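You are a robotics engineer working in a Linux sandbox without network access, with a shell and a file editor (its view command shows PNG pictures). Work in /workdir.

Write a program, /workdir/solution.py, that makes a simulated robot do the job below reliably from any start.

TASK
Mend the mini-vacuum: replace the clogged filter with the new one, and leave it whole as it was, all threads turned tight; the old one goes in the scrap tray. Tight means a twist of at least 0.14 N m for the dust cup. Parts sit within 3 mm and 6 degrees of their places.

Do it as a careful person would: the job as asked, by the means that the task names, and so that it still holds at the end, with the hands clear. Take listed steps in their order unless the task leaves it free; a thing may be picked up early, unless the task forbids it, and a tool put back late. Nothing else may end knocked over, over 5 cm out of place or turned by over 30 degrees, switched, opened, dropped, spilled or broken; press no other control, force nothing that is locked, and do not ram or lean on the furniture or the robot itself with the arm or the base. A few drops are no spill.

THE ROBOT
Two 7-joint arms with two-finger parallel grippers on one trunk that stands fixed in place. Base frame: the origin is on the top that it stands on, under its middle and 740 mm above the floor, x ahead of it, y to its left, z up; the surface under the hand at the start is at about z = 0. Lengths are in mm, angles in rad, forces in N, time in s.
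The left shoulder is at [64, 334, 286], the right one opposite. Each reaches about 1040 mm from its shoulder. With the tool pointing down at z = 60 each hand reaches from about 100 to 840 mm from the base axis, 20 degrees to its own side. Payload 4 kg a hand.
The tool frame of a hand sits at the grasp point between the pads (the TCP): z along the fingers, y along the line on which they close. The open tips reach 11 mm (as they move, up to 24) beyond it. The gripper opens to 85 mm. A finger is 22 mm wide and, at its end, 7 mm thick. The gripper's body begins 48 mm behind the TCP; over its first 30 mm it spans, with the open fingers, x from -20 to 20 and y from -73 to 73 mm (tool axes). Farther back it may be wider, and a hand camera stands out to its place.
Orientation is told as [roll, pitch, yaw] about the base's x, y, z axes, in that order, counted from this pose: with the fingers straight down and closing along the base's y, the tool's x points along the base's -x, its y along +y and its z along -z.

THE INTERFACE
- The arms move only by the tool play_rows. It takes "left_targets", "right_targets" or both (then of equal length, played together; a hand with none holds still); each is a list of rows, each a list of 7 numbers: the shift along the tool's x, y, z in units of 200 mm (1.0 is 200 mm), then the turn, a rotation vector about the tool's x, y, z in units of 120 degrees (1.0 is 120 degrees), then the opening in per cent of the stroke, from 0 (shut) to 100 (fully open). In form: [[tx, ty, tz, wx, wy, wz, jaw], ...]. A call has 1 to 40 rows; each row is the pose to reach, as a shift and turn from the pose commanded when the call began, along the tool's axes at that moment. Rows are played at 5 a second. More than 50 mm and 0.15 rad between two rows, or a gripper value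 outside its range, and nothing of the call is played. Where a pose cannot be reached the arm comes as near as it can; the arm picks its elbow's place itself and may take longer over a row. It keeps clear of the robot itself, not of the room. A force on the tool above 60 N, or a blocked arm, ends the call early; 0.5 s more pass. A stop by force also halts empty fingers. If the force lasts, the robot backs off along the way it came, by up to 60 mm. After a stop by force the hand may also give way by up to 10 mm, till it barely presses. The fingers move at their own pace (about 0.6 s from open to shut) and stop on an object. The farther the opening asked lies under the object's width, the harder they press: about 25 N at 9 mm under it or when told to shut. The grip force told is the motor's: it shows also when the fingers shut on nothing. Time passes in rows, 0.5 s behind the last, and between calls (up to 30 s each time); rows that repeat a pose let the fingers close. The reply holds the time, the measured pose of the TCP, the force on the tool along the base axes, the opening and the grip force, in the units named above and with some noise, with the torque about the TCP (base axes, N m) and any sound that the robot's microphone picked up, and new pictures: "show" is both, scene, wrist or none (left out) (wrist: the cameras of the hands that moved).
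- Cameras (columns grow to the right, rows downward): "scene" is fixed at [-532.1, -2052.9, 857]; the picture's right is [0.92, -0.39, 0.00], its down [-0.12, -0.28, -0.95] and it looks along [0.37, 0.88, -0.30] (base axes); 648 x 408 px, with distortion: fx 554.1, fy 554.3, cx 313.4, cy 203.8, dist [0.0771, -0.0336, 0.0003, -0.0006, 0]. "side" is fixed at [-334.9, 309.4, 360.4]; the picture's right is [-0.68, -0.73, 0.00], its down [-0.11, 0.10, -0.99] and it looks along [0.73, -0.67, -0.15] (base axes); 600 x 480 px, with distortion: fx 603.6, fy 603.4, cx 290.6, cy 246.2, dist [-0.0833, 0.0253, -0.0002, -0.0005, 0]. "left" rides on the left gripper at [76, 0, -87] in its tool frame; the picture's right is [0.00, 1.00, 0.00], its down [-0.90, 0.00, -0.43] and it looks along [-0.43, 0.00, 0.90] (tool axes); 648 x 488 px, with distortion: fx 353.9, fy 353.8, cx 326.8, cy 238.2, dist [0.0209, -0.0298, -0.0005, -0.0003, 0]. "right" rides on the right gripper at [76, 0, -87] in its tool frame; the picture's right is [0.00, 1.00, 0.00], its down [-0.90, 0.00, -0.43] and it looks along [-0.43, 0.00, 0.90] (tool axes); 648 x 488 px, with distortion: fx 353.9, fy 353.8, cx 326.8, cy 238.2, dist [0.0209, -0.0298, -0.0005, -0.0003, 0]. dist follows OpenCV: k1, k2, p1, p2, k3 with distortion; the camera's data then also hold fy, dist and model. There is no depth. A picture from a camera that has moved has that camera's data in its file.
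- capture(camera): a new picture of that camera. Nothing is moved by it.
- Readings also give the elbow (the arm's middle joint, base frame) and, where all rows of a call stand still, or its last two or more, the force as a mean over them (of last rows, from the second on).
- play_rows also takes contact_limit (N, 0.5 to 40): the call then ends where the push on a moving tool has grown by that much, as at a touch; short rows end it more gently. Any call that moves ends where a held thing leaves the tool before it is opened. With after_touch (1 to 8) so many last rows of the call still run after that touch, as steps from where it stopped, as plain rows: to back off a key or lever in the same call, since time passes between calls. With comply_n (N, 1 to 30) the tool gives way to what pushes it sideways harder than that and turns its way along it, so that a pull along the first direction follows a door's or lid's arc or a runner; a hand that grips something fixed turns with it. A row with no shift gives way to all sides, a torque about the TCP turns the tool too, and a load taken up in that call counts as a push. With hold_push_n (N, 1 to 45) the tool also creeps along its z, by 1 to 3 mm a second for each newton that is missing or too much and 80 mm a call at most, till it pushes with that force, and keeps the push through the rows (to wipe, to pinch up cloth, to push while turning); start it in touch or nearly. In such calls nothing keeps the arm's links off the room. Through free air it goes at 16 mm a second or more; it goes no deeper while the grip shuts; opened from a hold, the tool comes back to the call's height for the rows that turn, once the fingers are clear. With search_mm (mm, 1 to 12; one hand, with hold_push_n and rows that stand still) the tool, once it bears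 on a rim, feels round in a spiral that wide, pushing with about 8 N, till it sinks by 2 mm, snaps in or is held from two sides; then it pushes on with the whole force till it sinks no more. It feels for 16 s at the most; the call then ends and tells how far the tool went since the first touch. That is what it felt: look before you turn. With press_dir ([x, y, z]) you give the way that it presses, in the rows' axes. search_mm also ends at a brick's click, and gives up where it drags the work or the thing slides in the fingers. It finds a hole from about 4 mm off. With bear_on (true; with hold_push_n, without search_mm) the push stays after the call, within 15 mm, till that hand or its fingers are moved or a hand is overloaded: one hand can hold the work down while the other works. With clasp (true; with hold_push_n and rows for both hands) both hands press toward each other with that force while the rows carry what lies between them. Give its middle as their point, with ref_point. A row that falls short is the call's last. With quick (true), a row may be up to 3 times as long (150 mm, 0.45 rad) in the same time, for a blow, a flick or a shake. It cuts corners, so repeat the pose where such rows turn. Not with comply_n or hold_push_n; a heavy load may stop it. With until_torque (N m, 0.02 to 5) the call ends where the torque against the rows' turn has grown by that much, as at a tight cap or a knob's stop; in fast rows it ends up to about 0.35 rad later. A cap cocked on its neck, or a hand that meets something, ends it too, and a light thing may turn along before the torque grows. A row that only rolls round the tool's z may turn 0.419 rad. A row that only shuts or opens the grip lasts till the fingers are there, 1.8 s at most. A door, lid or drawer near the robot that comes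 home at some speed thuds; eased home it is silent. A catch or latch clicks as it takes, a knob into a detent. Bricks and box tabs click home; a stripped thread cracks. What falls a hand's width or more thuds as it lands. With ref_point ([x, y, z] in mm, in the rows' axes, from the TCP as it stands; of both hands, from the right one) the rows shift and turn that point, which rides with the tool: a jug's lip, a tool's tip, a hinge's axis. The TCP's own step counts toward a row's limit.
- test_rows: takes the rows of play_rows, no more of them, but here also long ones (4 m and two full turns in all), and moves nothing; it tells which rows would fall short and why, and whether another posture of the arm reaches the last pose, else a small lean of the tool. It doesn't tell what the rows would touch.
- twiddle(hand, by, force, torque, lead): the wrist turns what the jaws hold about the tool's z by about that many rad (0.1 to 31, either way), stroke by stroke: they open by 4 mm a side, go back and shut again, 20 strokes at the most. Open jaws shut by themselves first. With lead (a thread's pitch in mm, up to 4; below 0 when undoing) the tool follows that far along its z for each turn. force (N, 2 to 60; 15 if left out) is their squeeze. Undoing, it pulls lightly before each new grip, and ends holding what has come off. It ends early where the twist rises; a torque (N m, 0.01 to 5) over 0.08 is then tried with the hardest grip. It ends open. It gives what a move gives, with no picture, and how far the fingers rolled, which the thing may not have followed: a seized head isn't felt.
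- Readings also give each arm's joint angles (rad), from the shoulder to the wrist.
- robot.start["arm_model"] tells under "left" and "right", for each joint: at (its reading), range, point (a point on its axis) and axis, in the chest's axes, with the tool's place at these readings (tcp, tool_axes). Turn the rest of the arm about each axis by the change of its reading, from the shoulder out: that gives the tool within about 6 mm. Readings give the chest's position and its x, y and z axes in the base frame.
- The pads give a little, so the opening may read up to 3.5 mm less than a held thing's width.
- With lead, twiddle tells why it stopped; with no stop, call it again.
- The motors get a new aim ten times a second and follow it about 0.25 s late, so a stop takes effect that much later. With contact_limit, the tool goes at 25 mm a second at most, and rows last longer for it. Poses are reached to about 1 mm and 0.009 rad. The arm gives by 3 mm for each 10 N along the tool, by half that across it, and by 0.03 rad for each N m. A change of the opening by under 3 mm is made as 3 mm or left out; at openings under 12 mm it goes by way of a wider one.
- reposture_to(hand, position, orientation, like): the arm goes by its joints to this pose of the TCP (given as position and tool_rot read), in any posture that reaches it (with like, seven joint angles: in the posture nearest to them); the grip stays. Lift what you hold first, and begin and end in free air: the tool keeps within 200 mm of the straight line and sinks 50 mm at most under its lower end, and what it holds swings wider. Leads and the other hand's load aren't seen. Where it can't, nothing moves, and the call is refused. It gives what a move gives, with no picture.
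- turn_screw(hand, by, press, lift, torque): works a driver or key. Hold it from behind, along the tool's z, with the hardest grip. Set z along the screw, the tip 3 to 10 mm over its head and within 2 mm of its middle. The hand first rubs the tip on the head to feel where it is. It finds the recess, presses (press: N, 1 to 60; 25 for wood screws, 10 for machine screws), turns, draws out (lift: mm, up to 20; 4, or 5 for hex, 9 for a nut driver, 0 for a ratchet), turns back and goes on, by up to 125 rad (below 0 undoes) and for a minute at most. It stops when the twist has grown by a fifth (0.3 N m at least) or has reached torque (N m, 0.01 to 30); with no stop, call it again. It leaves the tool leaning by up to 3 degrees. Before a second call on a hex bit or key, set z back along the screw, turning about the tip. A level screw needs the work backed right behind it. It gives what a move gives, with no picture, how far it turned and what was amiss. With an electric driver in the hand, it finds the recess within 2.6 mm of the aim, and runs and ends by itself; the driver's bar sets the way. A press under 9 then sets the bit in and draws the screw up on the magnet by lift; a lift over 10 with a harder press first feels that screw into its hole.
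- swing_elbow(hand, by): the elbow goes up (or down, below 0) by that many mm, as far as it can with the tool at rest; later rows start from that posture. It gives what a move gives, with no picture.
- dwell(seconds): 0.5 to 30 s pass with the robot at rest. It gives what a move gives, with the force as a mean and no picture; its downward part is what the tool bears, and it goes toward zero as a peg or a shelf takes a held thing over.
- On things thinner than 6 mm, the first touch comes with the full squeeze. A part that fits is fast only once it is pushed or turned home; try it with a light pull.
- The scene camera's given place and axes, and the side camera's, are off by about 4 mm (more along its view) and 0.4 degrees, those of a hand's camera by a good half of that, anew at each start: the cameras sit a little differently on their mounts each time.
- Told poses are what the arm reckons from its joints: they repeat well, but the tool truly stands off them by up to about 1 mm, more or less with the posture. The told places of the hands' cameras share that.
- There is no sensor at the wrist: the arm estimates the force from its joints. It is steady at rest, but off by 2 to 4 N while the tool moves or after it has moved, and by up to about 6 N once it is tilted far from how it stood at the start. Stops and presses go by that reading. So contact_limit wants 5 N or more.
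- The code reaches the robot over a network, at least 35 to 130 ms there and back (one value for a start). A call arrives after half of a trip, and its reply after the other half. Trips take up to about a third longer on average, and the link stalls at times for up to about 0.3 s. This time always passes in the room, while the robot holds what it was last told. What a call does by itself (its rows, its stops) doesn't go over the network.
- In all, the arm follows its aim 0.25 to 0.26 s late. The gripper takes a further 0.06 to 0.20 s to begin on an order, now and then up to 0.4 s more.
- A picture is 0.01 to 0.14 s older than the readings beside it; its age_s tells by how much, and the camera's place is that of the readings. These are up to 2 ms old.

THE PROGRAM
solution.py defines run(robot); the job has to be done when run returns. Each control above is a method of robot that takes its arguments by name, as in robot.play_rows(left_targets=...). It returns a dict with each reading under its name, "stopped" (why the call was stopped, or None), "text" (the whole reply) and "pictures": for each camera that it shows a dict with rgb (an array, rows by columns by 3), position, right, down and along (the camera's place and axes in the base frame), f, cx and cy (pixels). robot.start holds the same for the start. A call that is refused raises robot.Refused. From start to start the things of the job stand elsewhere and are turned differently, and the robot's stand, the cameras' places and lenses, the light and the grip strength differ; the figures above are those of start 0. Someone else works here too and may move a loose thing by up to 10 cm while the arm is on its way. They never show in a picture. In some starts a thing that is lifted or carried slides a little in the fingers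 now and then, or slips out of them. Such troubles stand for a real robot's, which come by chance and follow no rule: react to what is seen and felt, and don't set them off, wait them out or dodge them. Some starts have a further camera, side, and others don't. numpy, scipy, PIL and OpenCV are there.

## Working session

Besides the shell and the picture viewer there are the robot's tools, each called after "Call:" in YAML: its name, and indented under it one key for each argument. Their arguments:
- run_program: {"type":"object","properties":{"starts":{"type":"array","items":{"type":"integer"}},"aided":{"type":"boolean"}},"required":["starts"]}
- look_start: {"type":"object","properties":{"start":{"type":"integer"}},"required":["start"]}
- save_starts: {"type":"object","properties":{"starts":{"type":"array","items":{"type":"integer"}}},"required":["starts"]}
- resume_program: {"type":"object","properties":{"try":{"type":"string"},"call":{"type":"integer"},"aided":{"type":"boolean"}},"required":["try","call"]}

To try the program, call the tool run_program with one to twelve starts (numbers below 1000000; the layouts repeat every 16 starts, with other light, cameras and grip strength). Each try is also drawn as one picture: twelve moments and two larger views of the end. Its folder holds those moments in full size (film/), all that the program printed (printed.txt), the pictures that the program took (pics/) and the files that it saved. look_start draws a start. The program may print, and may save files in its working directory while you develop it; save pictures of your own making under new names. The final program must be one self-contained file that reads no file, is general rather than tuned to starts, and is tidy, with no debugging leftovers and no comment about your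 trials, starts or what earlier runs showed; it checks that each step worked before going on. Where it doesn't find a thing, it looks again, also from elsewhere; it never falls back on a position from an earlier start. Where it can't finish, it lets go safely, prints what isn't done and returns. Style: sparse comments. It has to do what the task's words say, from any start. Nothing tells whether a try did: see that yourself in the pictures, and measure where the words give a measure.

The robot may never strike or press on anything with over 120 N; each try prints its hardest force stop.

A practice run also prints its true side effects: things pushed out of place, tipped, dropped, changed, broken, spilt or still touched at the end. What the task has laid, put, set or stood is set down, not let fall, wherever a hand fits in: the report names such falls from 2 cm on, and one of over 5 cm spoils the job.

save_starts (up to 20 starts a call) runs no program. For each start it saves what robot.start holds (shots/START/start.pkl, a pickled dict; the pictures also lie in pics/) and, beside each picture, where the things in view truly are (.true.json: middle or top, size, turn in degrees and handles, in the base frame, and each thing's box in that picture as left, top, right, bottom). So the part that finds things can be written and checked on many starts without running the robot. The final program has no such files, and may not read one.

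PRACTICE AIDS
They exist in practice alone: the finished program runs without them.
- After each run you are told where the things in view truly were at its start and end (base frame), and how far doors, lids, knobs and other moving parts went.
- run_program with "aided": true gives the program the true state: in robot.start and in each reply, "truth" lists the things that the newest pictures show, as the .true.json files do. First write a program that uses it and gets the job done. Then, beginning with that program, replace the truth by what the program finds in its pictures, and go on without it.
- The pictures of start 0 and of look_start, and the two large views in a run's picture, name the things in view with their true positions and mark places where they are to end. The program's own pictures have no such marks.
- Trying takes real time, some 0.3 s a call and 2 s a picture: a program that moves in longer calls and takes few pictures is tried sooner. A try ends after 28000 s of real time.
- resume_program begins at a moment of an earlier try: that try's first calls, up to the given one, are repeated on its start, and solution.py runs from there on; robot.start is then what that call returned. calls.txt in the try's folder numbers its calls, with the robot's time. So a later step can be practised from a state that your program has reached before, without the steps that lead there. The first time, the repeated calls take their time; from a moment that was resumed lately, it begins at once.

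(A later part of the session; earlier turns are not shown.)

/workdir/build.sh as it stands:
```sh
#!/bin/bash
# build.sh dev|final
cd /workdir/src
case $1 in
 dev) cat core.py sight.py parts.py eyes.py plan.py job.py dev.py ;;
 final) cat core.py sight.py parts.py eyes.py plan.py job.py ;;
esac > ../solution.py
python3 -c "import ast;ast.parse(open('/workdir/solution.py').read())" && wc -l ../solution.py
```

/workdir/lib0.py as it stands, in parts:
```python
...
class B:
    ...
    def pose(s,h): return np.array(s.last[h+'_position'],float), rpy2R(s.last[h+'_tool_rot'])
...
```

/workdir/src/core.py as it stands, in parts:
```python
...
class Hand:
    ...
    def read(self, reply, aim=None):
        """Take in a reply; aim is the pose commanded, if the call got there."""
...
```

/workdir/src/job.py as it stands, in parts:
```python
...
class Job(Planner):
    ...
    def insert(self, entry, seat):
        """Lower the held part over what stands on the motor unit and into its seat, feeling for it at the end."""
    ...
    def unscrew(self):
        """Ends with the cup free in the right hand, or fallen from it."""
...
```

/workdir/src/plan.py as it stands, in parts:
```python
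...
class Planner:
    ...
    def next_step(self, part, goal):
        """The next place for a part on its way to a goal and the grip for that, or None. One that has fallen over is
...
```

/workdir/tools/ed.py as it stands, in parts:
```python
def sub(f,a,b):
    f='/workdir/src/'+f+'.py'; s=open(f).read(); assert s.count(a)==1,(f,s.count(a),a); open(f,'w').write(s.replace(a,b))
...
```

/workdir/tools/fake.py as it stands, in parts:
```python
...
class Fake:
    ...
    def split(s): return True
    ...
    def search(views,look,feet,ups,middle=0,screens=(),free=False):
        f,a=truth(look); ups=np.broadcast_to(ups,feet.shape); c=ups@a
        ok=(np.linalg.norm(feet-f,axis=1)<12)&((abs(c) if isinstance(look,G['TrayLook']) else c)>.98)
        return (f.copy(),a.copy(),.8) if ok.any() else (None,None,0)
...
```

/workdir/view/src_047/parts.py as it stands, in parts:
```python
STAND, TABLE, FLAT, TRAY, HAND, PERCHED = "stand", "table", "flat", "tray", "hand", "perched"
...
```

```bash
cd /workdir && cat src/parts.py src/eyes.py src/dev.py
```

```text
STAND, TABLE, FLAT, TRAY, HAND, PERCHED = "stand", "table", "flat", "tray", "hand", "perched"
CUP_SEAT, NECK, FILTER_TOP, TRAY_FLOOR = 118.0, 129.0, 170.0, 4.0
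PITCH, TURNS = 4.0, 1.5
SLEEVE_WIDTH, SQUASHED = 35.1, 20.0

CUP_LOOK = Lathe((0, 131, 0, None, 0), (8, 131, 0, "dark", 0), (16.2, 100, 0, "dark", 0.5),
                 (16.2, 87.5, 0.3, "dark", 0), (28.2, 77.3, 1.5, None, 0.3), (28.2, 17, 0.5, None, 0.3),
                 (28.2, 0, 0.5, None, 0), (25, 0, 0.3, None, 0), (0, 0, 0, None, 0))
SHROUD_LOOK = Lathe((0, 60, 0, "orange", 0), (19.6, 60, 1, None, 0), (21.5, 58, 1, "orange", 1),
                    (21.5, 50, 1, None, 0.7), (21.5, 8, 0.5, None, 0), (21.5, 0, 1, None, 0),
                    (19.5, 0, 0.3, None, 0), (0, 0, 0, None, 0))
MOTOR_LOOK = Lathe((11, 110, 0, None, 0), (11, 117.6, 1, "grey", 0), (22, 118, 0.3, "dark", 0), (22, 129, 1, None, 0),
                   (24.3, 129, 1, "dark", 0), (24.4, 118, 1, None, 0), (28, 118, 1, "white", 0.5), (28, 80, 0, None, 0))


def sleeve_look(width=SLEEVE_WIDTH):
    return Lathe((0, 44, 0, None, 0), (13.6, 44, 1, "blue", 0), (17.55, 44, 1, "blue", 1), (17.55, 0, 1, "blue", 0),
                 (13.6, 0, 1, None, 0), (0, 0, 0, None, 0), squash=min(width / SLEEVE_WIDTH, 1))


def filter_look(cap, pleats, contrast):
    return Lathe((0, 60, 0, cap, 0), (11.7, 60, 1, None, 0), (13.1, 58.6, 0.7, None, 0),
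                 (13, 55, 0.7, pleats, contrast), (13, 12, 0.4, None, 0), (13, 8, 0.7, None, 0),
                 (10.5, 8, 0, None, 0.5), (10.5, 1, 0.4, None, 0), (9.5, 0, 1, cap, 0), (0, 0, 0, None, 0))


@dataclass(eq=False)
class Part:
    """A round part: its look and measures, and where it was last seen; without a place it has to be sought.
    Its sway is a lean from which it safely rocks back upright."""
    name: str
    look: Lathe
    radius: float
    height: float
    seat: float
    grip: float
    nozzle: float = 0.0
    sway: float = 0.0
    foot: np.ndarray = None
    axis: np.ndarray = None
    place: str = None
    spin: float = 0.0

    @property
    def length(self):
        return self.height + self.nozzle

    @property
    def gape(self):
        return 2 * self.radius + 18

    @property
    def grips(self):
        """Ways to take it, the surest first: how wide the fingers open, and whether they go round its ends."""
        by_ends = [(self.length + 12, True)] if self.lean > 0.97 and self.length < 70 else []
        return [(self.gape, False), (2 * self.radius + 9, False)] + by_ends

    def gape_for(self, in_hand):
        """How wide the fingers open to let go of it."""
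        return max(self.gape, self.length * abs(in_hand[1][1]) + 12)

    @property
    def shallow(self):
        """How far short of its axis the TCP stays when it lies, so that the fingertips clear the table."""
        return max(27 - self.radius, 8)

    @property
    def middle(self):
        return self.foot + self.length / 2 * self.axis

    @property
    def lean(self):
        return np.hypot(*self.axis[:2])

    def solids(self):
        shapes = [cylinder(self.foot, self.radius, self.height, self.axis)]
        return shapes + ([cylinder(self.foot, 16, self.length, self.axis)] if self.nozzle else [])

    def load(self, foot, axis):
        """Balls along the part."""
        heights = np.linspace(self.radius * 0.7, self.length - self.radius * 0.7, 5)
        return np.c_[foot + heights[:, None] * axis, np.where(heights < self.height, self.radius * 1.15, 20)]


def bench(stand):
    """The stand, and keep-out volumes round its work strip: other stations, leaflets and the wall."""
    x, y = stand
    foot = np.array([x, y, 0.0])
    return [cylinder(foot, 46, 14), cylinder(foot, 38, 52), block(stand, (132, 26, 14)),
            block((x + 40, y + 350), (320, 396, 58)), block((x + 80, y + 209), (178, 80, 88)),
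            block((x, y - 435), (400, 400, 58)), block((x + 105, y - 460), (193, 430, 268), ramp=True),
            block((x + 290, y + 170), (193, 1040, 268), ramp=True), block((x + 550, y), (200, 3000, 2000))]


def trunk():
    mast = unit(np.array([-0.25, 0.0, 1.0]))
    return [cylinder(np.zeros(3), 56, 130), cylinder(90 * UP, 45, 900, mast)]


def tray_solid(tray, hollow=False):
    return block(tray[:2], (122, 102, 31), tray[2], hollow=hollow)


def grid(centre, reach, step, z=0.0):
    x, y = np.meshgrid(*[np.arange(-reach, reach + 1, step)] * 2)
    return np.c_[centre[0] + x.ravel(), centre[1] + y.ravel(), np.full(x.size, z)]


def headed(points, degrees):
    """Each point with each of these level directions."""
    return np.repeat(points, len(degrees), 0), np.tile(level(degrees * DEG), (len(points), 1))


def disc(feet, radius):
    """Points on the table round each foot."""
    ring = level(np.arange(0, 360, 24) * DEG) * radius
    return feet[:, None] * [1, 1, 0] + np.vstack([ring, ring * 0.55])


class Eyes:
    """What the camera of a hand finds."""

    def __init__(self, robot, hand):
        self.robot, self.hand = robot, hand
        picture = robot.start["pictures"][hand.side]
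        self.mount = (picture["position"] - hand.pose[:3]) @ hand.rotation, hand.rotation.T @ camera_axes(picture)
        self.white, self.error = None, np.zeros(6)
        self.table_views = []

    def shot(self):
        hand = self.hand
        picture = self.robot.capture(camera=hand.side)["pictures"][hand.side]
        view = View(picture, self.mount, hand.pose[:3], hand.opening)
        view.correct(self.error)
        return view

    def develop(self, views):
        if self.white is None:
            self.white = table_colour([view.picture for view in views])
        for view in views:
            view.develop(self.white)
        return views

    def look(self):
        return self.develop([self.shot()])[0]

    def calibrate(self, views, part):
        """Find how the camera sits on its mount, from views of one upright part from all sides; returns its score."""
        mark = part.foot + 77 * UP
        for reach in (5, 2):
            pixels = [view.project(fit([view], part.look, part.foot, UP, reach * LEVEL)[0] + 77 * UP) for view in views]

            def misses(guess):
                point, off = np.r_[guess[6:], mark[2]], []
                for view, pixel in zip(views, pixels):
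                    view.correct(guess[:6])
                    off += list((view.project(point) - pixel) * np.linalg.norm(view.eye - point) / view.picture["f"])
                return np.r_[np.array(off) / 0.4, guess[:3] / 2.2, guess[3:6] / (0.17 * DEG)]

            best = least_squares(misses, np.r_[self.error, part.foot[:2]], loss="soft_l1",
                                 x_scale=[1, 1, 1, 0.003, 0.003, 0.003, 1, 1]).x
            self.error, part.foot = best[:6], np.r_[best[6:], part.foot[2]]
            for view in views:
                view.correct(self.error)
        return likeness(views, part.look, part.foot[None], UP[None])[0]

    def find_tray(self, views, centre):
        foot, way, score = search(views, TrayLook(), *headed(grid(centre, 300, 12), np.arange(0, 180, 12)))
        return np.r_[foot[:2], np.arctan2(way[1], way[0])] if score > 0.5 else None

    def check_tray(self, view, tray, screens):
        """The tray's place as this view shows it, or None if it is not about where it was."""
        foot, way, score = fit([view], TrayLook(), np.r_[tray[:2], 0], level(tray[2]), 6 * LEVEL, [0.06 * UP],
                               screens=screens)
        return np.r_[foot[:2], np.arctan2(way[1], way[0])] if score > 0.45 else None

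    def bare(self, feet, radius):
        """Whether bare table was seen all round each foot."""
        points = disc(feet, radius)
        seen = [sample(view.colour("table") * view.clear, view.project(points)) for view in self.table_views]
        return (np.sort(seen, 0)[-min(2, len(seen))] > 0.3).mean(1) > 0.9

    def still_bare(self, view, foot, radius, screens):
        points = disc(foot[None], radius)
        pixels = view.project(points)
        seen = in_sight(view, points, pixels, screens)
        return (seen * (sample(view.colour("table"), pixels) < 0.02)).sum() < 0.3 * seen.sum() + 2

    def shows(self, views, point, colour):
        return np.mean([sample(view.colour(colour), view.project(point[None])) for view in views]) > 0.4

    def in_hand(self, view, look, held):
        """Foot and axis of a held part in the tool frame; it may have slid since it was last seen."""
        x, y, z = view.tool.T
        guess = view.tcp + view.tool @ held[0], view.tool @ held[1]
        foot, up, score = fit([view], look, *guess, np.array([1.5 * x, y, 1.5 * z]), [1.2 * DEG * y], view.tcp)
        for swing in (0, 22 * DEG, -22 * DEG):
            turn = Rotation.from_rotvec(swing * y)
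            slid = fit([view], look, view.tcp + turn.apply(guess[0] - view.tcp), turn.apply(guess[1]),
                       np.array([6 * x, y, 10 * z]), [10 * DEG * y], view.tcp)
            if slid[2] > score + (0.15 if swing else 0.06):
                foot, up, score = slid
            if score > 0.7:
                break
        return (foot - view.tcp) @ view.tool, up @ view.tool


# ---------------- dev shim
import json as _json, time as _time, traceback as _tb, sys as _sys, os as _os
DROPS=False
_f1=lambda v:' '.join(f'{x:.1f}' for x in v); _f2=lambda v:' '.join(f'{x:.2f}' for x in v)
class _Log:
    def __init__(s, robot):
        s._r=robot; s.start=robot.start; s.Refused=robot.Refused; s.n=0; s.shots={}; s.was={}; s.t=0; s.job=None; s.drop=None; s.takes=0
    def __getattr__(s, name):
        f=getattr(s._r,name)
        def g(**kw):
            who=[]; fr=_sys._getframe(1)
            while fr is not None and len(who)<12:
                if fr.f_code.co_name not in('play','move','call','g','w','run','shot','look','<listcomp>','<lambda>','can_follow','<module>','_run') and fr.f_code.co_filename==_sys._getframe(0).f_code.co_filename: who.append(fr.f_code.co_name)
                fr=fr.f_back
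            who='<'.join(who[:2])
            if s.drop and name=='play_rows' and 'right_targets' in kw and s.job.held and s.job.held.name.startswith(s.drop[0][0]) and s.takes>=s.drop[0][1] and who.startswith(s.drop[0][2]):
                rows=kw['right_targets']; k=max(1,int(len(rows)*s.drop[0][3])); s.drop.pop(0); print('INJECTED drop at row',k,'of',len(rows),who)
                f(right_targets=[r[:6]+[r[6] if i<k-1 else 100] for i,r in enumerate(rows[:k+1])]); s.n+=2
                r=f(right_targets=[[0,0,0,0,0,0,rows[0][6]]]*2); r['stopped']='the held thing left the tool'
            else:
                try: r=f(**kw)
                except s.Refused as e:
                    print(f'REFUSED {name} {who}: {e}'); raise
                s.n+=1
            if name=='capture':
                s.shots[s.n]={'who':who,'truth':r.get('truth'),'cam':kw['camera'],'reply':s.last,'error':list(s.job.eyes.error)}
                ch=[]
                for t in r.get('truth') or []:
                    if 'centre' not in t: continue
                    o=s.was.get(t['name']); s.was[t['name']]=t
                    if o is not None and (np.abs(np.subtract(o['centre'],t['centre'])).max()>1.5 or abs(o.get('tilt',0)-t.get('tilt',0))>1) and 'cloth' not in t['name'] and ('nozzle' not in t['name'] or t.get('tilt',0)>3):
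                        ch.append(f"{t['name']} {[int(x) for x in t['centre']]} y{t['yaw']:.0f} t{t.get('tilt')}")
                print(f'{s.n} PIC#{len(s.shots)-1} {who}', '; '.join(ch))
            elif name=='test_rows':
                if 'fall short' in r['text']: print(f"{s.n} test {who}: {r['text'][:200]}")
            else:
                h=kw.get('hand') or ('left' if 'left_targets' in kw else 'right'); s.t=r['t']
                s.last={k:v for k,v in r.items() if k.startswith(('left_','right_'))}
                if name=='twiddle': print('   keys',[k for k in r if not k.startswith(('left_','right_'))])
                extra=[x for x in r['text'].split('\n') if not x.startswith(('left_','right_','chest','t:')) and 'joints allow' not in x]
                print(f"{s.n} t{r['t']:.0f} {h[0].upper()} {'' if name=='play_rows' else name} {who} p[{_f1(r[h+'_position'])}] r[{_f2(r[h+'_tool_rot'])}] F[{_f1(r[h+'_ft_force'])}] o{r[h+'_opening']} ff{r[h+'_finger_force']} q7 {r[h+'_joint angles'][6]:.1f}", *[x.replace('the force on the tool changed by as much as was asked','TOUCH').split('; the commanded pose')[0] for x in extra])
            return r
        return g
_L=None; _scores=[]
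def _spy(owner,name,after):
    f=owner[name] if isinstance(owner,dict) else getattr(owner,name)
    def w(*a,**k):
        n=len(_scores); r=None
        try: r=f(*a,**k); return r
        finally:
            try: after(a,r,_scores[n:])
            except Exception as e: print('   spy',name,repr(e))
    owner.__setitem__(name,w) if isinstance(owner,dict) else setattr(owner,name,w)
def _err(p):
    t=_L.was.get(p.name)
    if p.foot is None: return 'none'
    o=f'{p.place} at[{_f1(p.foot)}]'+(f' ax[{_f2(p.axis)}]' if p.axis[2]<.9999 else '')
    if t is None: return o
    return o+f" err[{_f1(p.foot+p.axis*(50 if p.nozzle else p.height/2)-t['centre'])}] t{t['tilt']}"
_spy(globals(),'fit',lambda a,r,s:_scores.append(r[2]))
_spy(globals(),'search',lambda a,r,s:print('   search',len(a[2]),f'{r[2]:.2f}',r[0] is not None and _f1(r[0])+' | '+_f2(r[1])))
_spy(Eyes,'calibrate',lambda a,r,s:print(f'   calib {r:.2f}',_f1(a[0].error*[1,1,1,57.3,57.3,57.3]),_f1(a[2].foot)))
_spy(Job,'locate',lambda a,r,s:print('   locate',a[1].name,_f2(s),_err(a[1])))
_spy(Job,'find',lambda a,r,s:print('   find',a[1].name,r,_err(a[1])))
_spy(Job,'watch_held',lambda a,r,s:print('   held',a[0].held and a[0].held.name,_f2(s),f'in[{_f1(a[0].in_hand[0])}] slant{slant(a[0].in_hand)/DEG:.1f}',a[0].held and _err(a[0].held)))
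_spy(Job,'sight_seat',lambda a,r,s:print('   seat',_f2(s),r and _f1(r[1]),r and _f1(r[0]-r[1])))
for _n in('insert','slip_over'): _spy(Job,_n,lambda a,r,s:print('   insert',a[0].held and a[0].held.name,r,'off',a[0].held and _f1(a[0].right.pose[:3]+a[0].right.rotation@a[0].in_hand[0]-np.r_[a[-1],a[0].held.seat])))
_spy(Job,'lower',lambda a,r,s:print('   lower',r,'off',_f1(a[0].right.pose[:3]-a[1][:3])))
_spy(Job,'twist',lambda a,r,s:print(f'   twist {a[1]/DEG:.0f} -> {r/DEG:.0f}'))
_spy(Job,'grasp',lambda a,r,s:setattr(_L,'takes',_L.takes+1))
def _mend(s,f=Job.mend):
    try: f(s)
    except Exception: _tb.print_exc(file=_sys.stdout); raise
Job.mend=_mend
_spy(Job,'__init__',lambda a,r,s:setattr(_L,'job',a[0]))
_run=run
def run(robot):
    global _L
    _L=L=_Log(robot); t0=_time.time(); c0=_time.process_time(); out=_sys.stdout; _sys.stdout=open('log.txt','w',1); err=''
    if DROPS:
        dice=np.random.default_rng(); L.drop=DROPS(dice); print('   plan',L.drop)
    try: _run(L)
    except Exception as e:
        _tb.print_exc(file=_sys.stdout); err=repr(e)[:150]
    _json.dump(L.shots,open('shots.json','w')); _json.dump([x.tolist() for x in L.job.eyes.mount],open('mount.json','w'))
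    _sys.stdout.close(); _sys.stdout=out
    said=[x.strip().replace('Trying again: ','')[:70] for x in open('log.txt') if x.startswith(('Try','Stop','Done','INJ'))]
    print(f'calls {L.n} sim {L.t:.0f} real {_time.time()-t0:.0f} cpu {_time.process_time()-c0:.0f}',err,' | '.join(x[:5] if x[:4]=='Done' else x for x in [x for x in said[:-5] if x[:3]=='INJ']+said[-5:]))
```

```bash
cd /workdir && for r in $(ls -d runs/*_start244 runs/*_start420 runs/*_start436 runs/*_start212 runs/*_start228 runs/*_start260 runs/*_start404); do echo "== $r"; grep -n -A7 "comes_free<unscrew" $r/log.txt | cut -c1-230 | grep -v PIC | head -9; done 2>&1 | head -80
```

```text
== runs/038_start212
41:42 t88 R  comes_free<unscrew p[280.1 -200.6 224.4] r[0.00 0.00 -0.34] F[-0.8 0.5 -2.4] o56.1 ff44.1 q7 2.3
42-43 t90 R  rise<unscrew p[280.0 -200.7 288.6] r[0.00 0.00 -0.34] F[-0.1 1.7 -2.3] o56.1 ff44.1 q7 2.3
44-   held dust cup 0.59 0.65 0.56 0.65 in[-1.2 0.2 84.6] slant-0.8 hand at[281.4 -200.8 204.0] ax[-0.01 0.00 1.00] err[0.6 0.4 1.0] t0
45-46 t96 R  travel<go_above p[402.0 -341.8 169.5] r[0.00 0.01 -2.51] F[-1.1 2.4 -3.3] o56.1 ff44.6 q7 0.7
47-   held dust cup 0.57 0.59 0.54 0.55 in[-1.5 0.2 84.5] slant-1.0 hand at[402.0 -342.3 85.0] ax[0.00 0.00 1.00] err[0.1 -0.1 0.0] t1
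48-48 t101 R  lower<put p[402.0 -341.6 96.4] r[0.00 0.01 -2.51] F[0.3 1.5 0.7] o56.1 ff44.2 q7 0.8
== runs/039_start228
42:42 t86 R  comes_free<unscrew p[280.8 -200.6 224.6] r[0.00 0.00 -0.34] F[0.6 1.4 -1.2] o56.1 ff30.0 q7 2.3
43-43 t88 R  rise<unscrew p[281.6 -201.3 288.7] r[0.00 0.00 -0.34] F[0.6 -1.1 -1.9] o56.1 ff29.4 q7 2.3
45-   held dust cup 0.56 0.62 0.54 0.62 in[-4.5 -0.1 84.1] slant-3.6 hand at[285.8 -202.8 204.6] ax[-0.06 0.02 1.00] err[1.9 -0.8 0.5] t0
46-46 t96 R  travel<go_above p[401.4 -313.5 168.4] r[-0.00 0.06 -3.14] F[0.5 0.3 0.1] o56.1 ff29.8 q7 -0.1
48-   held dust cup 0.61 0.61 0.54 0.49 in[-4.2 -0.0 83.9] slant-3.5 hand at[402.2 -312.9 84.4] err[-0.8 -0.2 0.4] t4
49-48 t101 R  lower<put p[401.2 -313.4 95.4] r[-0.00 0.06 -3.14] F[1.7 0.3 1.0] o56.1 ff29.3 q7 -0.2
== runs/040_start244
41:42 t91 R  comes_free<unscrew p[280.7 -201.1 225.1] r[0.00 0.00 -0.34] F[-0.6 1.3 -1.3] o55.9 ff33.8 q7 2.3
42-43 t93 R  rise<unscrew p[279.8 -201.1 288.6] r[0.00 0.00 -0.34] F[-0.5 -1.3 -0.5] o55.5 ff32.9 q7 2.3
44-   held dust cup 0.63 0.66 0.58 0.63 in[-0.5 -0.1 85.4] slant-0.6 hand at[280.2 -201.2 203.2] err[-0.3 -0.1 0.2] t0
45-46 t100 R  travel<go_above p[402.0 -342.4 295.4] r[0.00 0.01 -2.51] F[-1.1 0.8 -1.1] o0.0 ff27.1 q7 0.7 heard: thud, thud stopped in row 21 (right hand): the held thing left the tool
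46-Trying again: the dust cup slipped out of the fingers.
47-47 t101 L  grip<release_motor p[284.7 -194.9 103.8] r[-0.02 1.36 0.85] F[-4.0 0.3 -0.8] o85.1 ff0.0 q7 -0.4
48-48 t103 L  release_motor<arrange p[310.1 -164.3 157.5] r[-0.02 1.36 0.86] F[-4.3 -0.4 -0.5] o85.1 ff0.1 q7 -0.5
== runs/043_start260
41:42 t87 R  comes_free<unscrew p[280.5 -201.2 224.5] r[0.00 0.00 -0.34] F[0.6 2.5 -0.9] o56.0 ff43.4 q7 2.3
42-43 t89 R  rise<unscrew p[280.9 -201.2 287.8] r[0.00 0.00 -0.34] F[0.7 1.7 -2.4] o56.0 ff43.3 q7 2.3
44-   held dust cup 0.61 0.61 0.56 0.57 in[-0.8 0.1 85.2] slant-0.3 hand at[281.7 -201.4 202.6] err[0.4 -0.3 -0.4] t0
45-46 t96 R  travel<go_above p[401.8 -341.5 170.0] r[0.00 0.01 -2.51] F[1.0 3.6 -1.9] o55.7 ff41.2 q7 0.7
47-   held dust cup 0.65 0.67 0.67 0.65 in[-0.4 0.0 84.8] slant-0.3 hand at[402.1 -341.6 85.2] err[-0.1 -0.6 0.2] t0
48-48 t101 R  lower<put p[402.4 -341.7 97.1] r[0.00 0.01 -2.52] F[0.2 1.6 -0.3] o55.7 ff41.0 q7 0.8
== runs/046_start404
41:41 t84 R  comes_free<unscrew p[280.2 -199.9 225.0] r[0.00 0.00 -0.34] F[1.5 -0.4 2.0] o55.9 ff23.5 q7 2.3
42-42 t86 R  rise<unscrew p[279.6 -199.8 288.1] r[0.00 0.00 -0.34] F[-1.0 0.4 -1.2] o55.9 ff23.7 q7 2.3
44-   held dust cup 0.65 0.66 0.54 0.55 in[-0.2 0.1 84.7] slant-0.3 hand at[279.8 -199.7 203.4] err[-0.5 0.4 0.4] t0
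45-45 t93 R  travel<go_above p[403.0 -341.1 169.9] r[0.01 0.01 -2.51] F[0.2 -0.4 -1.0] o55.9 ff23.3 q7 0.7
47-   held dust cup 0.68 0.70 0.63 0.61 in[-0.3 0.0 85.0] slant-0.3 hand at[403.7 -341.3 84.9] err[1.4 -0.1 -0.1] t1
48-47 t97 R  lower<put p[402.7 -341.3 97.2] r[0.01 0.01 -2.51] F[-0.7 0.2 -0.2] o55.9 ff24.4 q7 0.7
== runs/047_start420
41:41 t86 R  comes_free<unscrew p[280.7 -200.6 225.2] r[0.00 0.00 -0.34] F[2.2 1.2 -1.3] o56.0 ff37.1 q7 2.3
42-42 t88 R  rise<unscrew p[280.2 -200.8 288.3] r[0.00 0.00 -0.34] F[1.6 0.9 -3.6] o56.0 ff36.8 q7 2.4
44-   held dust cup 0.62 0.62 0.57 0.59 in[-1.0 0.1 86.1] slant-0.3 hand at[280.9 -201.1 202.2] err[0.8 -1.0 -0.8] t0
45-45 t94 R  travel<go_above p[403.0 -342.3 276.8] r[0.00 0.01 -2.51] F[1.7 2.0 -0.5] o0.0 ff30.1 q7 0.6 heard: thud stopped in row 21 (right hand): the held thing left the tool
46-Trying again: the dust cup slipped out of the fingers.
47-46 t95 L  grip<release_motor p[284.2 -194.8 103.6] r[-0.02 1.36 0.85] F[1.6 -0.4 -1.6] o85.3 ff0.1 q7 -0.4
48-47 t97 L  release_motor<arrange p[309.7 -164.3 156.9] r[-0.02 1.36 0.85] F[3.0 -1.2 -3.2] o85.3 ff0.0 q7 -0.5
== runs/048_start436
41:41 t86 R  comes_free<unscrew p[279.9 -200.1 226.0] r[0.00 -0.00 -0.34] F[-0.2 -0.9 -1.2] o56.1 ff33.9 q7 2.3
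42-42 t88 R  rise<unscrew p[279.5 -200.3 288.8] r[0.00 0.00 -0.34] F[-0.1 0.3 -1.7] o56.1 ff33.9 q7 2.3
44-   held dust cup 0.62 0.64 0.53 0.48 in[-0.9 -0.2 87.1] slant-0.0 hand at[280.4 -201.0 201.7] err[0.3 -0.9 -1.3] t0
45-45 t93 R  travel<go_above p[395.6 -324.3 320.1] r[-0.01 0.00 -2.33] F[-0.8 0.2 -0.3] o38.7 ff0.1 q7 0.8 heard: thud stopped in row 18 (right hand): the held thing left the tool
46-Trying again: the dust cup slipped out of the fingers.
47-46 t94 L  grip<release_motor p[283.8 -194.5 103.1] r[-0.00 1.36 0.87] F[0.5 -1.9 2.1] o85.2 ff0.1 q7 -0.4
48-47 t95 L  release_motor<arrange p[309.1 -164.5 157.3] r[-0.00 1.36 0.87] F[-1.0 -1.9 2.1] o85.2 ff0.1 q7 -0.5
```

```bash
cd /workdir && ls runs/048_start440 runs/048_start436; cat runs/048_start440/printed.txt | head; ls runs | tail -15; ls tools
```

```text
runs/048_start436:
calls.txt
film
film.png
log.txt
mount.json
pics
printed.txt
shots.json
solution.py

runs/048_start440:
calls.txt
film
film.png
log.txt
mount.json
pics
printed.txt
shots.json
solution.py
calls 235 sim 437 real 810 cpu 49  INJECTED drop at row 5 of 9 travel<go_above | the clogged filter slipped out of the fingers. | Done:
047_start429
047_start430
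047_start431
048_start432
048_start433
048_start434
048_start435
048_start436
048_start437
048_start438
048_start439
048_start440
048_start441
048_start442
048_start443
data.py
drops.py
drops.sh
drops2.sh
ed.py
ev.sh
fake.py
findbench.py
kin.py
lab.py
mkdrop.sh
mkdrop1.sh
mkexp.sh
mont.py
moved.py
scene.py
sl.py
sum.py
tr.py
v.py
```

```bash
cd /workdir && cp -r src view/src_048 && cat tools/ed.py && python3 - <<'E'
import sys; sys.path.insert(0,'tools')
from ed import sub
sub('parts','''    spin: float = 0.0
''','''    spin: float = 0.0
    fallen: bool = False
''')
sub('job','''            self.held, part.place, part.foot = None, None, self.right.pose[:3]
''','''            self.held, part.place, part.foot, part.fallen = None, None, self.right.pose[:3], True
''')
sub('job','''        part.place, part.spin = HAND, part.spin - right.pose[3]
''','''        part.place, part.spin, part.fallen = HAND, part.spin - right.pose[3], False
''')
sub('job','''        """Take a part to its goal, or a step toward it."""
        step = self.next_step(part, goal)
        if step is None:
''','''        """Take a part to its goal, or a step toward it; one that has fallen there is set down anew, if it can be."""
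        step = self.next_step(part, goal)
        if step is None and part.place == goal:
            part.fallen = False
            return
        if step is None:
''')
sub('job','''                pending = [(part, place) for part, place in goals if part.place != place]
''','''                pending = [(part, place) for part, place in goals
                           if part.place != place or place == TRAY and part.fallen]
''')
E
grep -n "INJ" -B3 -A14 runs/048_start440/log.txt | cut -c1-200 | head -40; cat tools/mkdrop1.sh
```

```text
def sub(f,a,b):
    f='/workdir/src/'+f+'.py'; s=open(f).read(); assert s.count(a)==1,(f,s.count(a),a); open(f,'w').write(s.replace(a,b))
def between(f,a,b,new):
    """replace from the start of a up to (not including) b"""
    f='/workdir/src/'+f+'.py'; s=open(f).read(); assert s.count(a)==1,(f,s.count(a),a); i=s.index(a); j=s.index(b,i+1); open(f,'w').write(s[:i]+new+s[j:])
112-101 t183 R  rise<lift p[230.9 -199.5 244.9] r[-0.00 -0.35 -2.51] F[0.4 -1.3 -0.1] o25.7 ff32.5 q7 -0.1
113-102 PIC#24 watch_held<lift clogged filter [230, -200, 225] y-90 t0
114-   held clogged filter 0.87 0.87 in[16.8 -0.2 47.7] slant20.2 hand at[230.3 -199.5 194.4] ax[-0.00 -0.01 1.00] err[0.3 0.4 -0.6] t0
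115:INJECTED drop at row 5 of 9 travel<go_above
116-105 t188 R  travel<go_above p[253.9 -325.8 197.2] r[0.00 -0.35 -2.69] F[0.7 0.4 0.8] o0.0 ff27.0 q7 0.2
117-Trying again: the clogged filter slipped out of the fingers.
118-107 t192 R  travel<overview p[172.6 -221.4 380.7] r[0.00 0.00 -0.51] F[-0.1 -1.2 -1.1] o85.2 ff0.1 q7 1.9
119-108 PIC#25 overview<rounds clogged filter [269, -350, 17] y-164 t90
120-110 t195 R  travel<overview p[281.4 -189.2 380.5] r[-0.00 0.01 -2.08] F[-1.3 0.5 -0.1] o85.2 ff0.1 q7 0.5
121-111 PIC#26 overview<rounds 
122-113 t199 R  travel<overview p[311.9 -298.8 379.8] r[-0.00 -0.00 2.64] F[0.5 -0.3 1.1] o85.2 ff0.0 q7 -0.6
123-114 PIC#27 overview<rounds 
124-116 t202 R  travel<overview p[203.5 -329.9 380.1] r[0.00 0.00 1.06] F[0.6 -0.3 0.2] o85.2 ff0.1 q7 -1.9
125-117 PIC#28 overview<rounds 
126-   search 39015 0.75 250.8 -345.6 0.0 | 0.92 0.39 0.00
127-   locate dust cup 0.89 table at[379.6 -356.2 0.0] err[0.6 -0.2 0.0] t0
128-   locate mesh shroud 0.84 table at[352.4 -117.9 0.0] err[-0.6 0.1 0.0] t0
129-   locate foam sleeve 0.93 table at[129.2 -104.4 0.0] err[0.2 -0.4 0.0] t0
cd /workdir; ./build.sh dev; python3 - <<'PY'
s=open('/workdir/solution.py').read()
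s=s.replace("DROPS=False","""def DROPS(d):
    N=['dust','mesh','foam','clog','new','foam','mesh','dust']
    return [(N[k],k+1,'travel' if d.random()<.8 else 'rise',round(d.uniform(.2,.95),2)) for k in (int(d.integers(0,8)),)]""")
open('/workdir/solution.py','w').write(s)
PY
```

```bash
cd /workdir && cat src/sight.py; cat tools/drops.py | head -120
```

```text
# Hue as log(r/g) and log(b/g) with its leeway, then the range of brightness; the bare table is (0, 0) and 1.
COLOURS = {
    "table": ((0, 0), 0.04, 0.4, 9),
    "white": ((-0.03, 0.07), 0.04, 0.3, 9),
    "pale": ((-0.02, 0.05), 0.045, 0.3, 9),
    "grey": ((-0.04, 0.09), 0.09, 0, 9),
    "dark": ((-0.05, 0.11), 0.13, 0, 0.52),
    "tan": ((0.05, -0.05), 0.05, 0.2, 0.95),
    "brown": ((0.11, -0.1), 0.15, 0, 0.4),
    "orange": ((0.54, -0.47), (0.2, 0.36), 0, 9),
    "blue": ((-0.54, 0.6), 0.3, 0, 9),
    "red": ((0.8, 0), 0.3, 0, 9),
}


def camera_axes(picture):
    return np.array([picture[key] for key in ("right", "down", "along")], float).T


def table_colour(pictures):
    pixels = np.vstack([cv2.blur(p["rgb"], (3, 3))[:300:4, ::4].reshape(-1, 3) for p in pictures]) + 1.0
    hue = np.log(pixels[:, ::2] / pixels[:, 1:2])
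    keep = (abs(hue) < 0.35).all(1) & (pixels[:, 1] > np.percentile(pixels[:, 1], 40))
    for leeway in (0.06, 0.03):
        keep &= (abs(hue - np.median(hue[keep], 0)) < leeway).all(1)
    return np.median(pixels[keep], 0)


def sample(image, pixels):
    flat = pixels.reshape(-1, pixels.shape[-2], 2).astype(np.float32)
    return cv2.remap(image, flat, None, cv2.INTER_LINEAR).reshape(pixels.shape[:-1] + image.shape[2:])


class View:
    """A picture from a hand's camera, with maps of its edges and colours."""

    def __init__(self, picture, mount, tcp, opening):
        self.picture, self.mount, self.tcp, self.opening, self.maps = picture, mount, tcp, opening, {}
        self.told = camera_axes(picture)
        self.tool = self.told @ mount[1].T
        self.correct(np.zeros(6))

    def correct(self, error):
        """Place the camera by the hand's own reading, corrected by a shift and a turn in the camera's axes."""
        self.eye = self.tcp + self.tool @ self.mount[0] + self.told @ error[:3]
        self.frame = self.told @ Rotation.from_rotvec(error[3:]).as_matrix()

    def project(self, points):
        p = self.picture
        local = (points - self.eye) @ self.frame
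        x, y = np.moveaxis(np.clip(local[..., :2] / np.maximum(local[..., 2:], 1), -1.3, 1.3), -1, 0)
        k1, k2, p1, p2, k3 = p["dist"]
        square = x * x + y * y
        gain = 1 + square * (k1 + square * (k2 + square * k3))
        return np.stack([p["f"] * (x * gain + 2 * p1 * x * y + p2 * (square + 2 * x * x)) + p["cx"],
                         p["fy"] * (y * gain + 2 * p2 * x * y + p1 * (square + 2 * y * y)) + p["cy"]], -1)

    def develop(self, white):
        image = self.picture["rgb"].astype(np.float32) / white.astype(np.float32)
        light = np.log(image + 0.25)
        grey = light.mean(-1)
        tensor = 0
        for channel, blur in ((grey, 0.9), (1.5 * (light[..., 0] - grey), 1.3), (1.5 * (light[..., 2] - grey), 1.3)):
            dy, dx = np.gradient(cv2.GaussianBlur(channel, (0, 0), blur))
            tensor = tensor + np.dstack([dx * dx - dy * dy, 2 * dx * dy, dx * dx + dy * dy])
        self.edges = tensor[..., :2] / (cv2.dilate(tensor[..., 2], np.ones((5, 5))) + 0.013 ** 2)[..., None]
        smooth = cv2.GaussianBlur(image, (0, 0), 1.2) + 0.01
        self.hue, self.brightness = np.log(smooth[..., ::2] / smooth[..., 1:2]), smooth[..., 1]
        self.clear = self.beside_fingers()

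    def beside_fingers(self):
        clear = np.zeros(self.brightness.shape, np.float32)
        clear[3:-40, 3:-3] = 1
        half, tip = self.opening / 2, fingertip(self.opening)
        boxes = [(11.5, (half, half + 9), (tip - 40, tip)), (12, (half + 6, half + 15), (tip - 50, tip - 9)),
                 (20, (half + 3, half + 26), (tip - 62, tip - 38)),
                 (20, (half / 2 + 6, half / 2 + 48), (-80, tip - 56))]
        for side in (-1, 1):
            for width, ys, zs in boxes:
                corners = np.array([(x, side * y, z) for x in (-width, width) for y in ys for z in zs])
                outline = cv2.convexHull(self.project(self.tcp + corners @ self.tool.T).round().astype(np.int32))
                cv2.fillConvexPoly(clear, outline, 0)
        return cv2.erode(clear, np.ones((3, 3)))

    def colour(self, name):
        if name not in self.maps:
            hue, leeway, least, most = COLOURS[name]
            off = np.linalg.norm((self.hue - hue) / leeway, axis=-1)
            lit = np.clip(np.minimum(self.brightness - least + 0.1, most + 0.1 - self.brightness) * 10, 0, 1)
            self.maps[name] = (lit / (1 + off ** 6)).astype(np.float32)
        return self.maps[name]

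    def soft_edges(self, blur):
        if blur and blur not in self.maps:
            self.maps[blur] = cv2.GaussianBlur(self.edges, (0, 0), blur) * float(np.hypot(1, blur))
        return self.maps[blur] if blur else self.edges


class Lathe:
    """The look of a round thing. Its profile runs from the middle of the top round the outside; each row gives
    a ring's radius, height and weight as an edge, then the colour and outline weight of the face after it."""

    def __init__(self, *profile, squash=1.0):
        self.stretch = np.array([1, squash, 1])
        corners = np.array([row[:2] for row in profile], float)
        run = np.diff(corners, axis=0)
        normals = unit(np.c_[-run[:, 1], run[:, 0]])
        rings, outlines, patches = [], [], []
        for i, (radius, height, weight, colour, outline) in enumerate(profile):
            before, after = normals[max(i - 1, 0)], normals[min(i, len(normals) - 1)]
            if weight:
                rings += [(radius, height, angle, weight, *before, *after) for angle in np.arange(-174, 180, 12) * DEG]
            if outline:
                count = int(np.clip(np.linalg.norm(run[i]) / 6, 1, 6))
                outlines += [(*(corners[i] + run[i] * (k + 0.5) / count), side, outline, *after)
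                             for k in range(count) for side in (-1, 1)]
            if colour:
                patches += [(*(corners[i] + run[i] * share), angle, list(COLOURS).index(colour), *after)
                            for share in (0.3, 0.75) for angle in np.arange(-160, 180, 40) * DEG]
        self.rings, self.outlines, self.patches = (np.array(rows, float).T for rows in (rings, outlines, patches))

    def seen_from(self, feet, ups, eye):
        """The eye's place beside each placement, a map into the base frame, and how squarely faces are seen."""
        rise = dot(eye - feet, ups)[:, None]
        toward = eye - feet - rise * ups
        out = np.linalg.norm(toward, axis=1)[:, None] + 1e-6
        frames = np.stack([unit(toward), np.cross(ups, unit(toward)), ups], 1)

        def place(x, y, z):
            return np.stack(np.broadcast_arrays(x, y, z + 0 * out), -1) * self.stretch @ frames

        def facing(r, h, angle, nr, nh):
            return (nr * (out * np.cos(angle) - r) + nh * (rise - h)) / np.hypot(out, rise - h)

        return out, rise, place, facing

    def edges(self, feet, ups, eye):
        """For each placement: points on its edges, their directions and their weights."""
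        out, rise, place, facing = self.seen_from(feet, ups, eye)
        r, h, angle, weight, *normals = self.rings
        front = np.maximum(facing(r, h, angle, *normals[:2]), facing(r, h, angle, *normals[2:]))
        rings = (place(r * np.cos(angle), r * np.sin(angle), h), place(-np.sin(angle), np.cos(angle), 0),
                 weight * np.clip(front * 12, 0, 1))
        r, h, side, weight, nr, nh = self.outlines
        cos = (r - nh / nr * (rise - h)) / out
        sin = side * np.sqrt(np.maximum(1 - cos ** 2, 0))
        lying = 1 - ups[:, 2:] ** 2
        weight = weight * (abs(cos) < 0.9) * (1 + 4 * lying)
        outlines = place(r * cos, r * sin, h), place(nh * cos, nh * sin, -nr), weight
        points, tangents, weights = (np.hstack(pair) for pair in zip(rings, outlines))
        return feet[:, None] + points, tangents, weights

    def spots(self, feet, ups, eye):
        """For each placement: points on its faces, their colours and their weights."""
        _, _, place, facing = self.seen_from(feet, ups, eye)
        r, h, angle, colour, nr, nh = self.patches
        # An end face that looks sideways takes its hue from the table.
        trust = np.where(abs(nh) > 0.9, np.clip(2 * nh * ups[:, 2:], 0.2, 1), 1)
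        return (feet[:, None] + place(r * np.cos(angle), r * np.sin(angle), h), colour.astype(int),
                trust * np.clip(facing(r, h, angle, nr, nh) * 3 - 0.2, 0, 1))


class TrayLook:
    """The rim and the inside of the scrap tray, placed by its middle and the direction of its long side."""

    def edges(self, feet, ways, eye):
        steps = np.linspace(-0.85, 0.85, 12)
        rim = np.array([(60 * s, 50 * side, 30, 1, 0, 0) for s in steps for side in (-1, 1)]
                       + [(60 * side, 50 * s, 30, 0, 1, 0) for s in steps for side in (-1, 1)])
        frames = np.stack([ways, np.cross(UP, ways), 0 * ways + UP], 1)
        return feet[:, None] + rim[:, :3] @ frames, rim[:, 3:] @ frames, np.ones((len(feet), len(rim)))

    def spots(self, feet, ways, eye):
        inside = np.array([(56 * x, 46 * y, 30) for x in np.linspace(-1, 1, 5) for y in np.linspace(-1, 1, 5)])
        frames = np.stack([ways, np.cross(UP, ways), 0 * ways + UP], 1)
        return feet[:, None] + inside @ frames, np.full(25, list(COLOURS).index("red")), np.ones((len(feet), 25))


def in_sight(view, points, pixels, screens):
    """Whether points are free of the fingers and, going by the first placement, of the screening solids."""
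    seen = sample(view.clear, pixels)
    if screens:
        rays = points[0, :, None] + unit(view.eye - points[0])[:, None] * np.arange(3, 150, 4)[:, None]
        seen *= np.min([screen(rays) for screen in screens], (0, 2)) > 0
    return seen


def edge_match(view, look, feet, ups, blur, screens):
    """How well the edges of placements agree with a picture, and the share of them that is in sight."""
    points, tangents, weights = look.edges(feet, ups, view.eye)
    pixels = view.project(points)
    dx, dy = np.moveaxis(unit(view.project(points + 0.5 * tangents) - pixels), -1, 0)
    edge = sample(view.soft_edges(blur), pixels)
    seen = weights * in_sight(view, points, pixels, screens)
    along = edge[..., 0] * (dy * dy - dx * dx) - 2 * edge[..., 1] * dx * dy
    return dot(seen, along) / (seen.sum(1) + 2), seen.sum(1) / weights.sum(1)


def colour_match(view, look, feet, ups, screens=()):
    points, colours, weights = look.spots(feet, ups, view.eye)
    pixels = view.project(points)
    seen = weights * in_sight(view, points, pixels, screens)
    agree = sum(dot(seen[:, colours == c], sample(view.colour(list(COLOURS)[c]), pixels[:, colours == c]))
                for c in set(colours))
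    return agree / (seen.sum(1) + 0.5)


def best_views(scores):
    """Of several views, the worst third may have had something in the way."""
    return np.sort(scores, 0)[-((2 * len(scores) + 2) // 3):].mean(0)


def likeness(views, look, feet, ups, blur=0, screens=()):
    """One score for each placement: 0.6 or more for a true match, under 0.4 for chance."""
    scores = []
    for view in views:
        edges, share = edge_match(view, look, feet, ups, blur, screens)
        colours = colour_match(view, look, feet, ups, screens)
        scores.append((edges + 0.15) * (colours + 0.3) * np.minimum(share / 0.3, 1))
    return best_views(scores)


def fit(views, look, foot, up, shifts, turns=(), pivot=None, screens=()):
    """The best placement near a guess, within about these shifts and these turns round a pivot; and its score."""
    ways = np.vstack([np.c_[shifts, np.zeros((len(shifts), 3))]] + [np.r_[0, 0, 0, turn] for turn in turns])
    pivot = foot if pivot is None else pivot
    reach = np.linalg.norm(shifts, axis=1).max() * views[0].picture["f"] / np.linalg.norm(views[0].eye - foot)
    dice, count = np.random.default_rng(1), 100 * len(ways)
    elite, scatter = np.zeros((1, len(ways))), np.eye(len(ways)) * 0.6
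    while True:
        parents = elite[(dice.random(count) ** 2 * len(elite)).astype(int)]
        tries = np.vstack([elite, parents + dice.normal(size=parents.shape) @ scatter])
        moves = tries @ ways
        turned = Rotation.from_rotvec(moves[:, 3:])
        feet, ups = pivot + turned.apply(foot - pivot) + moves[:, :3], turned.apply(up)
        gap = reach / count ** (1 / len(ways))
        scores = likeness(views, look, feet, ups, 3 if gap > 6 else 1.5 if gap > 2.5 else 0, screens)
        order = np.argsort(0.02 * dot(tries, tries) - scores)
        if reach < 0.8:
            return feet[order[0]], ups[order[0]], scores[order[0]]
        elite = tries[order[:count // 16]]
        variance = 0.1 * scatter.T @ scatter + 0.25 * np.cov(elite.T)
        scatter, reach = np.linalg.cholesky(variance).T, reach * 0.55


def across(axis):
    """Two directions square to an axis and to each other."""
    return np.linalg.svd(axis[None])[2][1:]


def search(views, look, feet, ups, middle=0.0, screens=(), free=False):
    """The best of many placements, refined on its level or freely; middle is where along its axis the thing turns."""
    ups = np.broadcast_to(ups, feet.shape)
    batches = np.array_split(np.arange(len(feet)), len(feet) // 4000 + 1)
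    hues = np.concatenate([best_views([colour_match(view, look, feet[i], ups[i]) for view in views]) for i in batches])
    keep = np.argsort(-hues)[:4000]
    keep = keep[hues[keep] > 0.25]
    found = [(None, None, 0.0)]
    if len(keep):
        feet, ups = feet[keep], ups[keep]
        scores = likeness(views, look, feet, ups, 1.5)
        for _ in range(3 if free else 8):
            best = np.argmax(scores)
            if scores[best] < 0.4 * found[-1][2] or scores[best] <= 0:
                break
            turns = 0.2 * across(ups[best]) if free else [0.15 * UP] if abs(ups[best, 2]) < 0.9 else []
            found.append(fit(views, look, feet[best], ups[best], 5 * np.eye(3)[:2 + free], turns,
                             feet[best] + middle * ups[best], screens))
            found.sort(key=lambda placement: placement[2])
            scores[(np.linalg.norm(feet - feet[best], axis=1) < 12) & (ups @ ups[best] > 0.9)] = 0
    return found[-1]
"""python3 tools/drops.py N layout [take seed]: N random drops at each carry, with diagnosis"""
import sys,os; sys.path.insert(0,'/workdir/tools'); os.environ.setdefault('MARGIN','2')
from fake import *
N=int(sys.argv[1]); J=G['Job']; rec=J.recover; note=[]; ONLY=tuple(map(int,sys.argv[3:5])); me={}
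def recover(s,t):
    if 'no clear way' in str(t) or 'cannot get' in str(t):
        if os.environ.get('DEBUG'): exec(open(os.environ['DEBUG']).read(),{**G,'J':s,'np':np,'print':print}); sys.stdout.flush(); os._exit(0)
        if s.held: d=f"held {s.held.name[:3]} slant {np.degrees(G['slant'](s.in_hand)):.0f} T{np.isfinite(s.placings(s.held,'table',s.in_hand)[1]).sum()} F{np.isfinite(s.placings(s.held,'flat',s.in_hand)[1]).sum()}"
        else:
            p=s.last; d=f"{p.name[:3]} g{[int(np.isfinite(s.grasps(p,*g)[1]).sum()) for g in p.grips]}"
        note.append(d+' '+str(t)[:14])
        if len(note)>(1 if 'clear' in str(t) else 0): raise t
    rec(s,t)
J.recover=recover; adv=J.advance
class Over(BaseException): pass
def advance(s,p,place):
    s.last=p
    if me and p.name==me['part'] and (p.axis[2]>.99 and possible(s.choose_grasp(p,'stand' if p is not s.old else 'tray',p.gape,False))): raise Over
    adv(s,p,place)
    if me and p.name==me['part'] and p.place=='tray' and p is s.old: raise Over
possible=G['possible']; J.advance=advance
arr=J.arrange
def arrange(s,*goals):
    if me and not me.get('in'):
        me['in']=1; p=[p for p in s.parts if p.name==me['part']][0]
    arr(s,*goals)
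seek=J.seek
def seek_(s,p):
    seek(s,p)
    if me and not me.get('in'):
        me['in']=1; s.arrange((p,'tray' if p is s.old else 'stand')); raise Over
J.seek=seek_
def split(s):
    for seed in range(N):
        if ONLY and ONLY!=(s.takes,seed): continue
        pid=os.fork()
        if not pid: me.update(part=s.held,tag=f'{I} {s.takes} {seed}',r=s,t=time.time()); s.rng=np.random.default_rng([I,s.takes,seed]); s.drop=None; s.log=[s.held[:3]]; return True
        os.waitpid(pid,0)
    return False
Fake.split=split
I=int(sys.argv[2]); err=''
try: r,err,o=go(I,*layout(I),list(range(1,10)))
except Over: pass
if me: print(me['tag'],f"{time.time()-me['t']:.0f}s",' '.join([x for x in me['r'].log if x[0]!='['][:9]),'||',*note[-1:],err[:400],flush=True); os._exit(0)
if err: print('MAIN',err)
```

```bash
cd /workdir && cat > /tmp/slips.py <<'E'
import glob,re,collections
N=0; C=collections.Counter()
for d in sorted(glob.glob('runs/0[34]*_start*')):
    n=int(d[5:8])
    if n not in (38,39,40,41,42,43,46,47,48): continue
    try: L=open(d+'/log.txt').read().split('\n')
    except: continue
    N+=1; out=[]
    inj=-9
    for i,x in enumerate(L):
        if x.startswith('INJ'): inj=i
        if 'slipped out' in x and x.startswith('Try') and i-inj>3:
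            p=[y for y in L[max(0,i-6):i] if re.match(r'\d+ t\d+ R',y)][-1]
            m=re.match(r'\d+ (t\d+) R\s+(\S+) p\[(.*?)\].* (o\S+) (ff\S+)',p)
            prev=[y for y in L[:i] if y.startswith('   held')]
            out.append((x.split()[3],m.group(1),m.group(2),m.group(3),re.search(r'in\[.*?\]',prev[-1]).group(0) if prev else ''))
            C[x.split()[3]]+=1
    ff=[float(m.group(1)) for x in L for m in [re.search(r'comes_free<unscrew.* ff(\S+)',x)] if m]
    cup=[re.search(r'in\[(.*?)\]',x).group(1).split()[2] for x in L if x.startswith('   held dust')]
    if out or any(float(c)>87 for c in cup): print(d[5:],int(d.split('start')[1])%16,ff[:1],'cup z',' '.join(cup[:8]),*['\n      '+' '.join(o) for o in out])
print(N,C)
E
python3 /tmp/slips.py | head -70
```

```text
038_start201 9 [41.4] cup z 85.7 85.5 86.1 87.1
038_start204 12 [32.4] cup z 85.5 86.4 85.7 89.1
039_start227 3 [42.6] cup z 84.2 83.6 84.8 85.5 
      foam t449 grip<round_out 229.6 -197.6 206.8 in[25.8 0.4 26.1]
039_start228 4 [30.0] cup z 84.1 83.9 86.3 87.4
040_start241 1 [26.3] cup z 85.1 83.9 84.0 87.2
040_start244 4 [33.8] cup z 85.4 6.8 6.7 41.0 41.0 85.0 84.6 
      dust t100 travel<go_above 402.0 -342.4 295.4 in[-0.5 -0.1 85.4]
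040_start245 5 [0.1] cup z 98.0 97.9 85.3 85.5
040_start246 6 [25.8] cup z 86.2 87.1 84.2 84.0
043_start259 3 [29.6] cup z 84.1 90.3 85.9 85.5 
      new t210 travel<go_above 185.7 -163.0 211.3 in[16.8 -0.1 47.3]
046_start401 1 [28.8] cup z 98.5 85.7 85.9 85.1 85.3 85.4 85.4
046_start403 3 [35.7] cup z 93.4 92.8 
      mesh t153 travel<go_above 353.0 -118.3 245.6 in[0.2 -0.6 41.2]
046_start407 7 [33.9] cup z 84.7 84.5 81.1 81.1 
      dust t354 rise<fit_on 280.2 -298.2 290.3 in[1.5 -0.3 81.1]
046_start410 10 [27.6] cup z 85.9 87.3
047_start417 1 [30.8] cup z 84.4 83.9 86.4 87.1 
      mesh t272 rise<lift 416.1 -214.9 126.7 in[-0.7 0.1 37.0]
047_start418 2 [36.2] cup z 125.5 83.1 83.7 83.2 83.2 83.3 85.3 85.4
047_start420 4 [37.1] cup z 86.1 
      dust t94 travel<go_above 403.0 -342.3 276.8 in[-1.0 0.1 86.1]
047_start430 14 [36.6] cup z 99.4 17.8 18.6 37.4 37.6 73.8 73.8 89.2 
      dust t449 rise<lift 51.4 -161.3 141.2 in[40.6 0.4 37.6] 
      dust t503 rise<lift -55.0 -160.5 97.5 in[40.6 0.4 37.6]
048_start432 0 [41.3] cup z 87.2 53.8 53.9 86.0 86.1
048_start435 3 [39.9] cup z 84.0 83.6 
      mesh t375 travel<go_above 259.3 -179.2 270.0 in[-1.2 0.2 42.9]
048_start436 4 [33.9] cup z 87.1 11.5 11.8 42.0 43.0 84.9 85.0 
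      dust t93 travel<go_above 395.6 -324.3 320.1 in[-0.9 -0.2 87.1]
048_start441 9 [0.0] cup z 85.8 86.3 85.9 87.0 
      dust t86 comes_free<unscrew 229.7 -199.4 228.8  
      dust t451 rise<lift 379.7 -285.1 150.5 in[-0.3 -0.0 43.3]
84 Counter({'dust': 8, 'mesh': 3, 'foam': 1, 'new': 1})
```

```bash
cd /workdir && ./build.sh final && awk 'length>120' solution.py | head; python3 -m pyflakes solution.py 2>&1 | head; python3 tools/fake.py 0 5 2>&1 | cut -c1-200 | head -12; ./build.sh final; grep -c "dev shim" solution.py
```

```text
1710 ../solution.py
python3.13: No module named pyflakes
0 [230.0, -200.0] 6s T346  t:dus66 p:dus12 t:dus63 p:dus(136,-44)144 t:mes-144 p:mes(122,82)-108 t:foa-144/10 p:foa(-88,82)-108/10 t:clo-144/10 p:clo(44,-144)168/10 t:new(-86,-163)162/40 p:new-144/40 
5 [280.0, -200.0] 6s T353  t:dus60 p:dus5 t:dus56 p:dus(136,-44)144 t:mes-150 p:mes(122,82)-108 t:foa-150 p:foa(-60,96)-90 t:clo-150 p:clo(97,-164)-144 t:new(-115,-36)-90/30 p:new-156/30 t:foa(-60,96)
1710 ../solution.py
0
```

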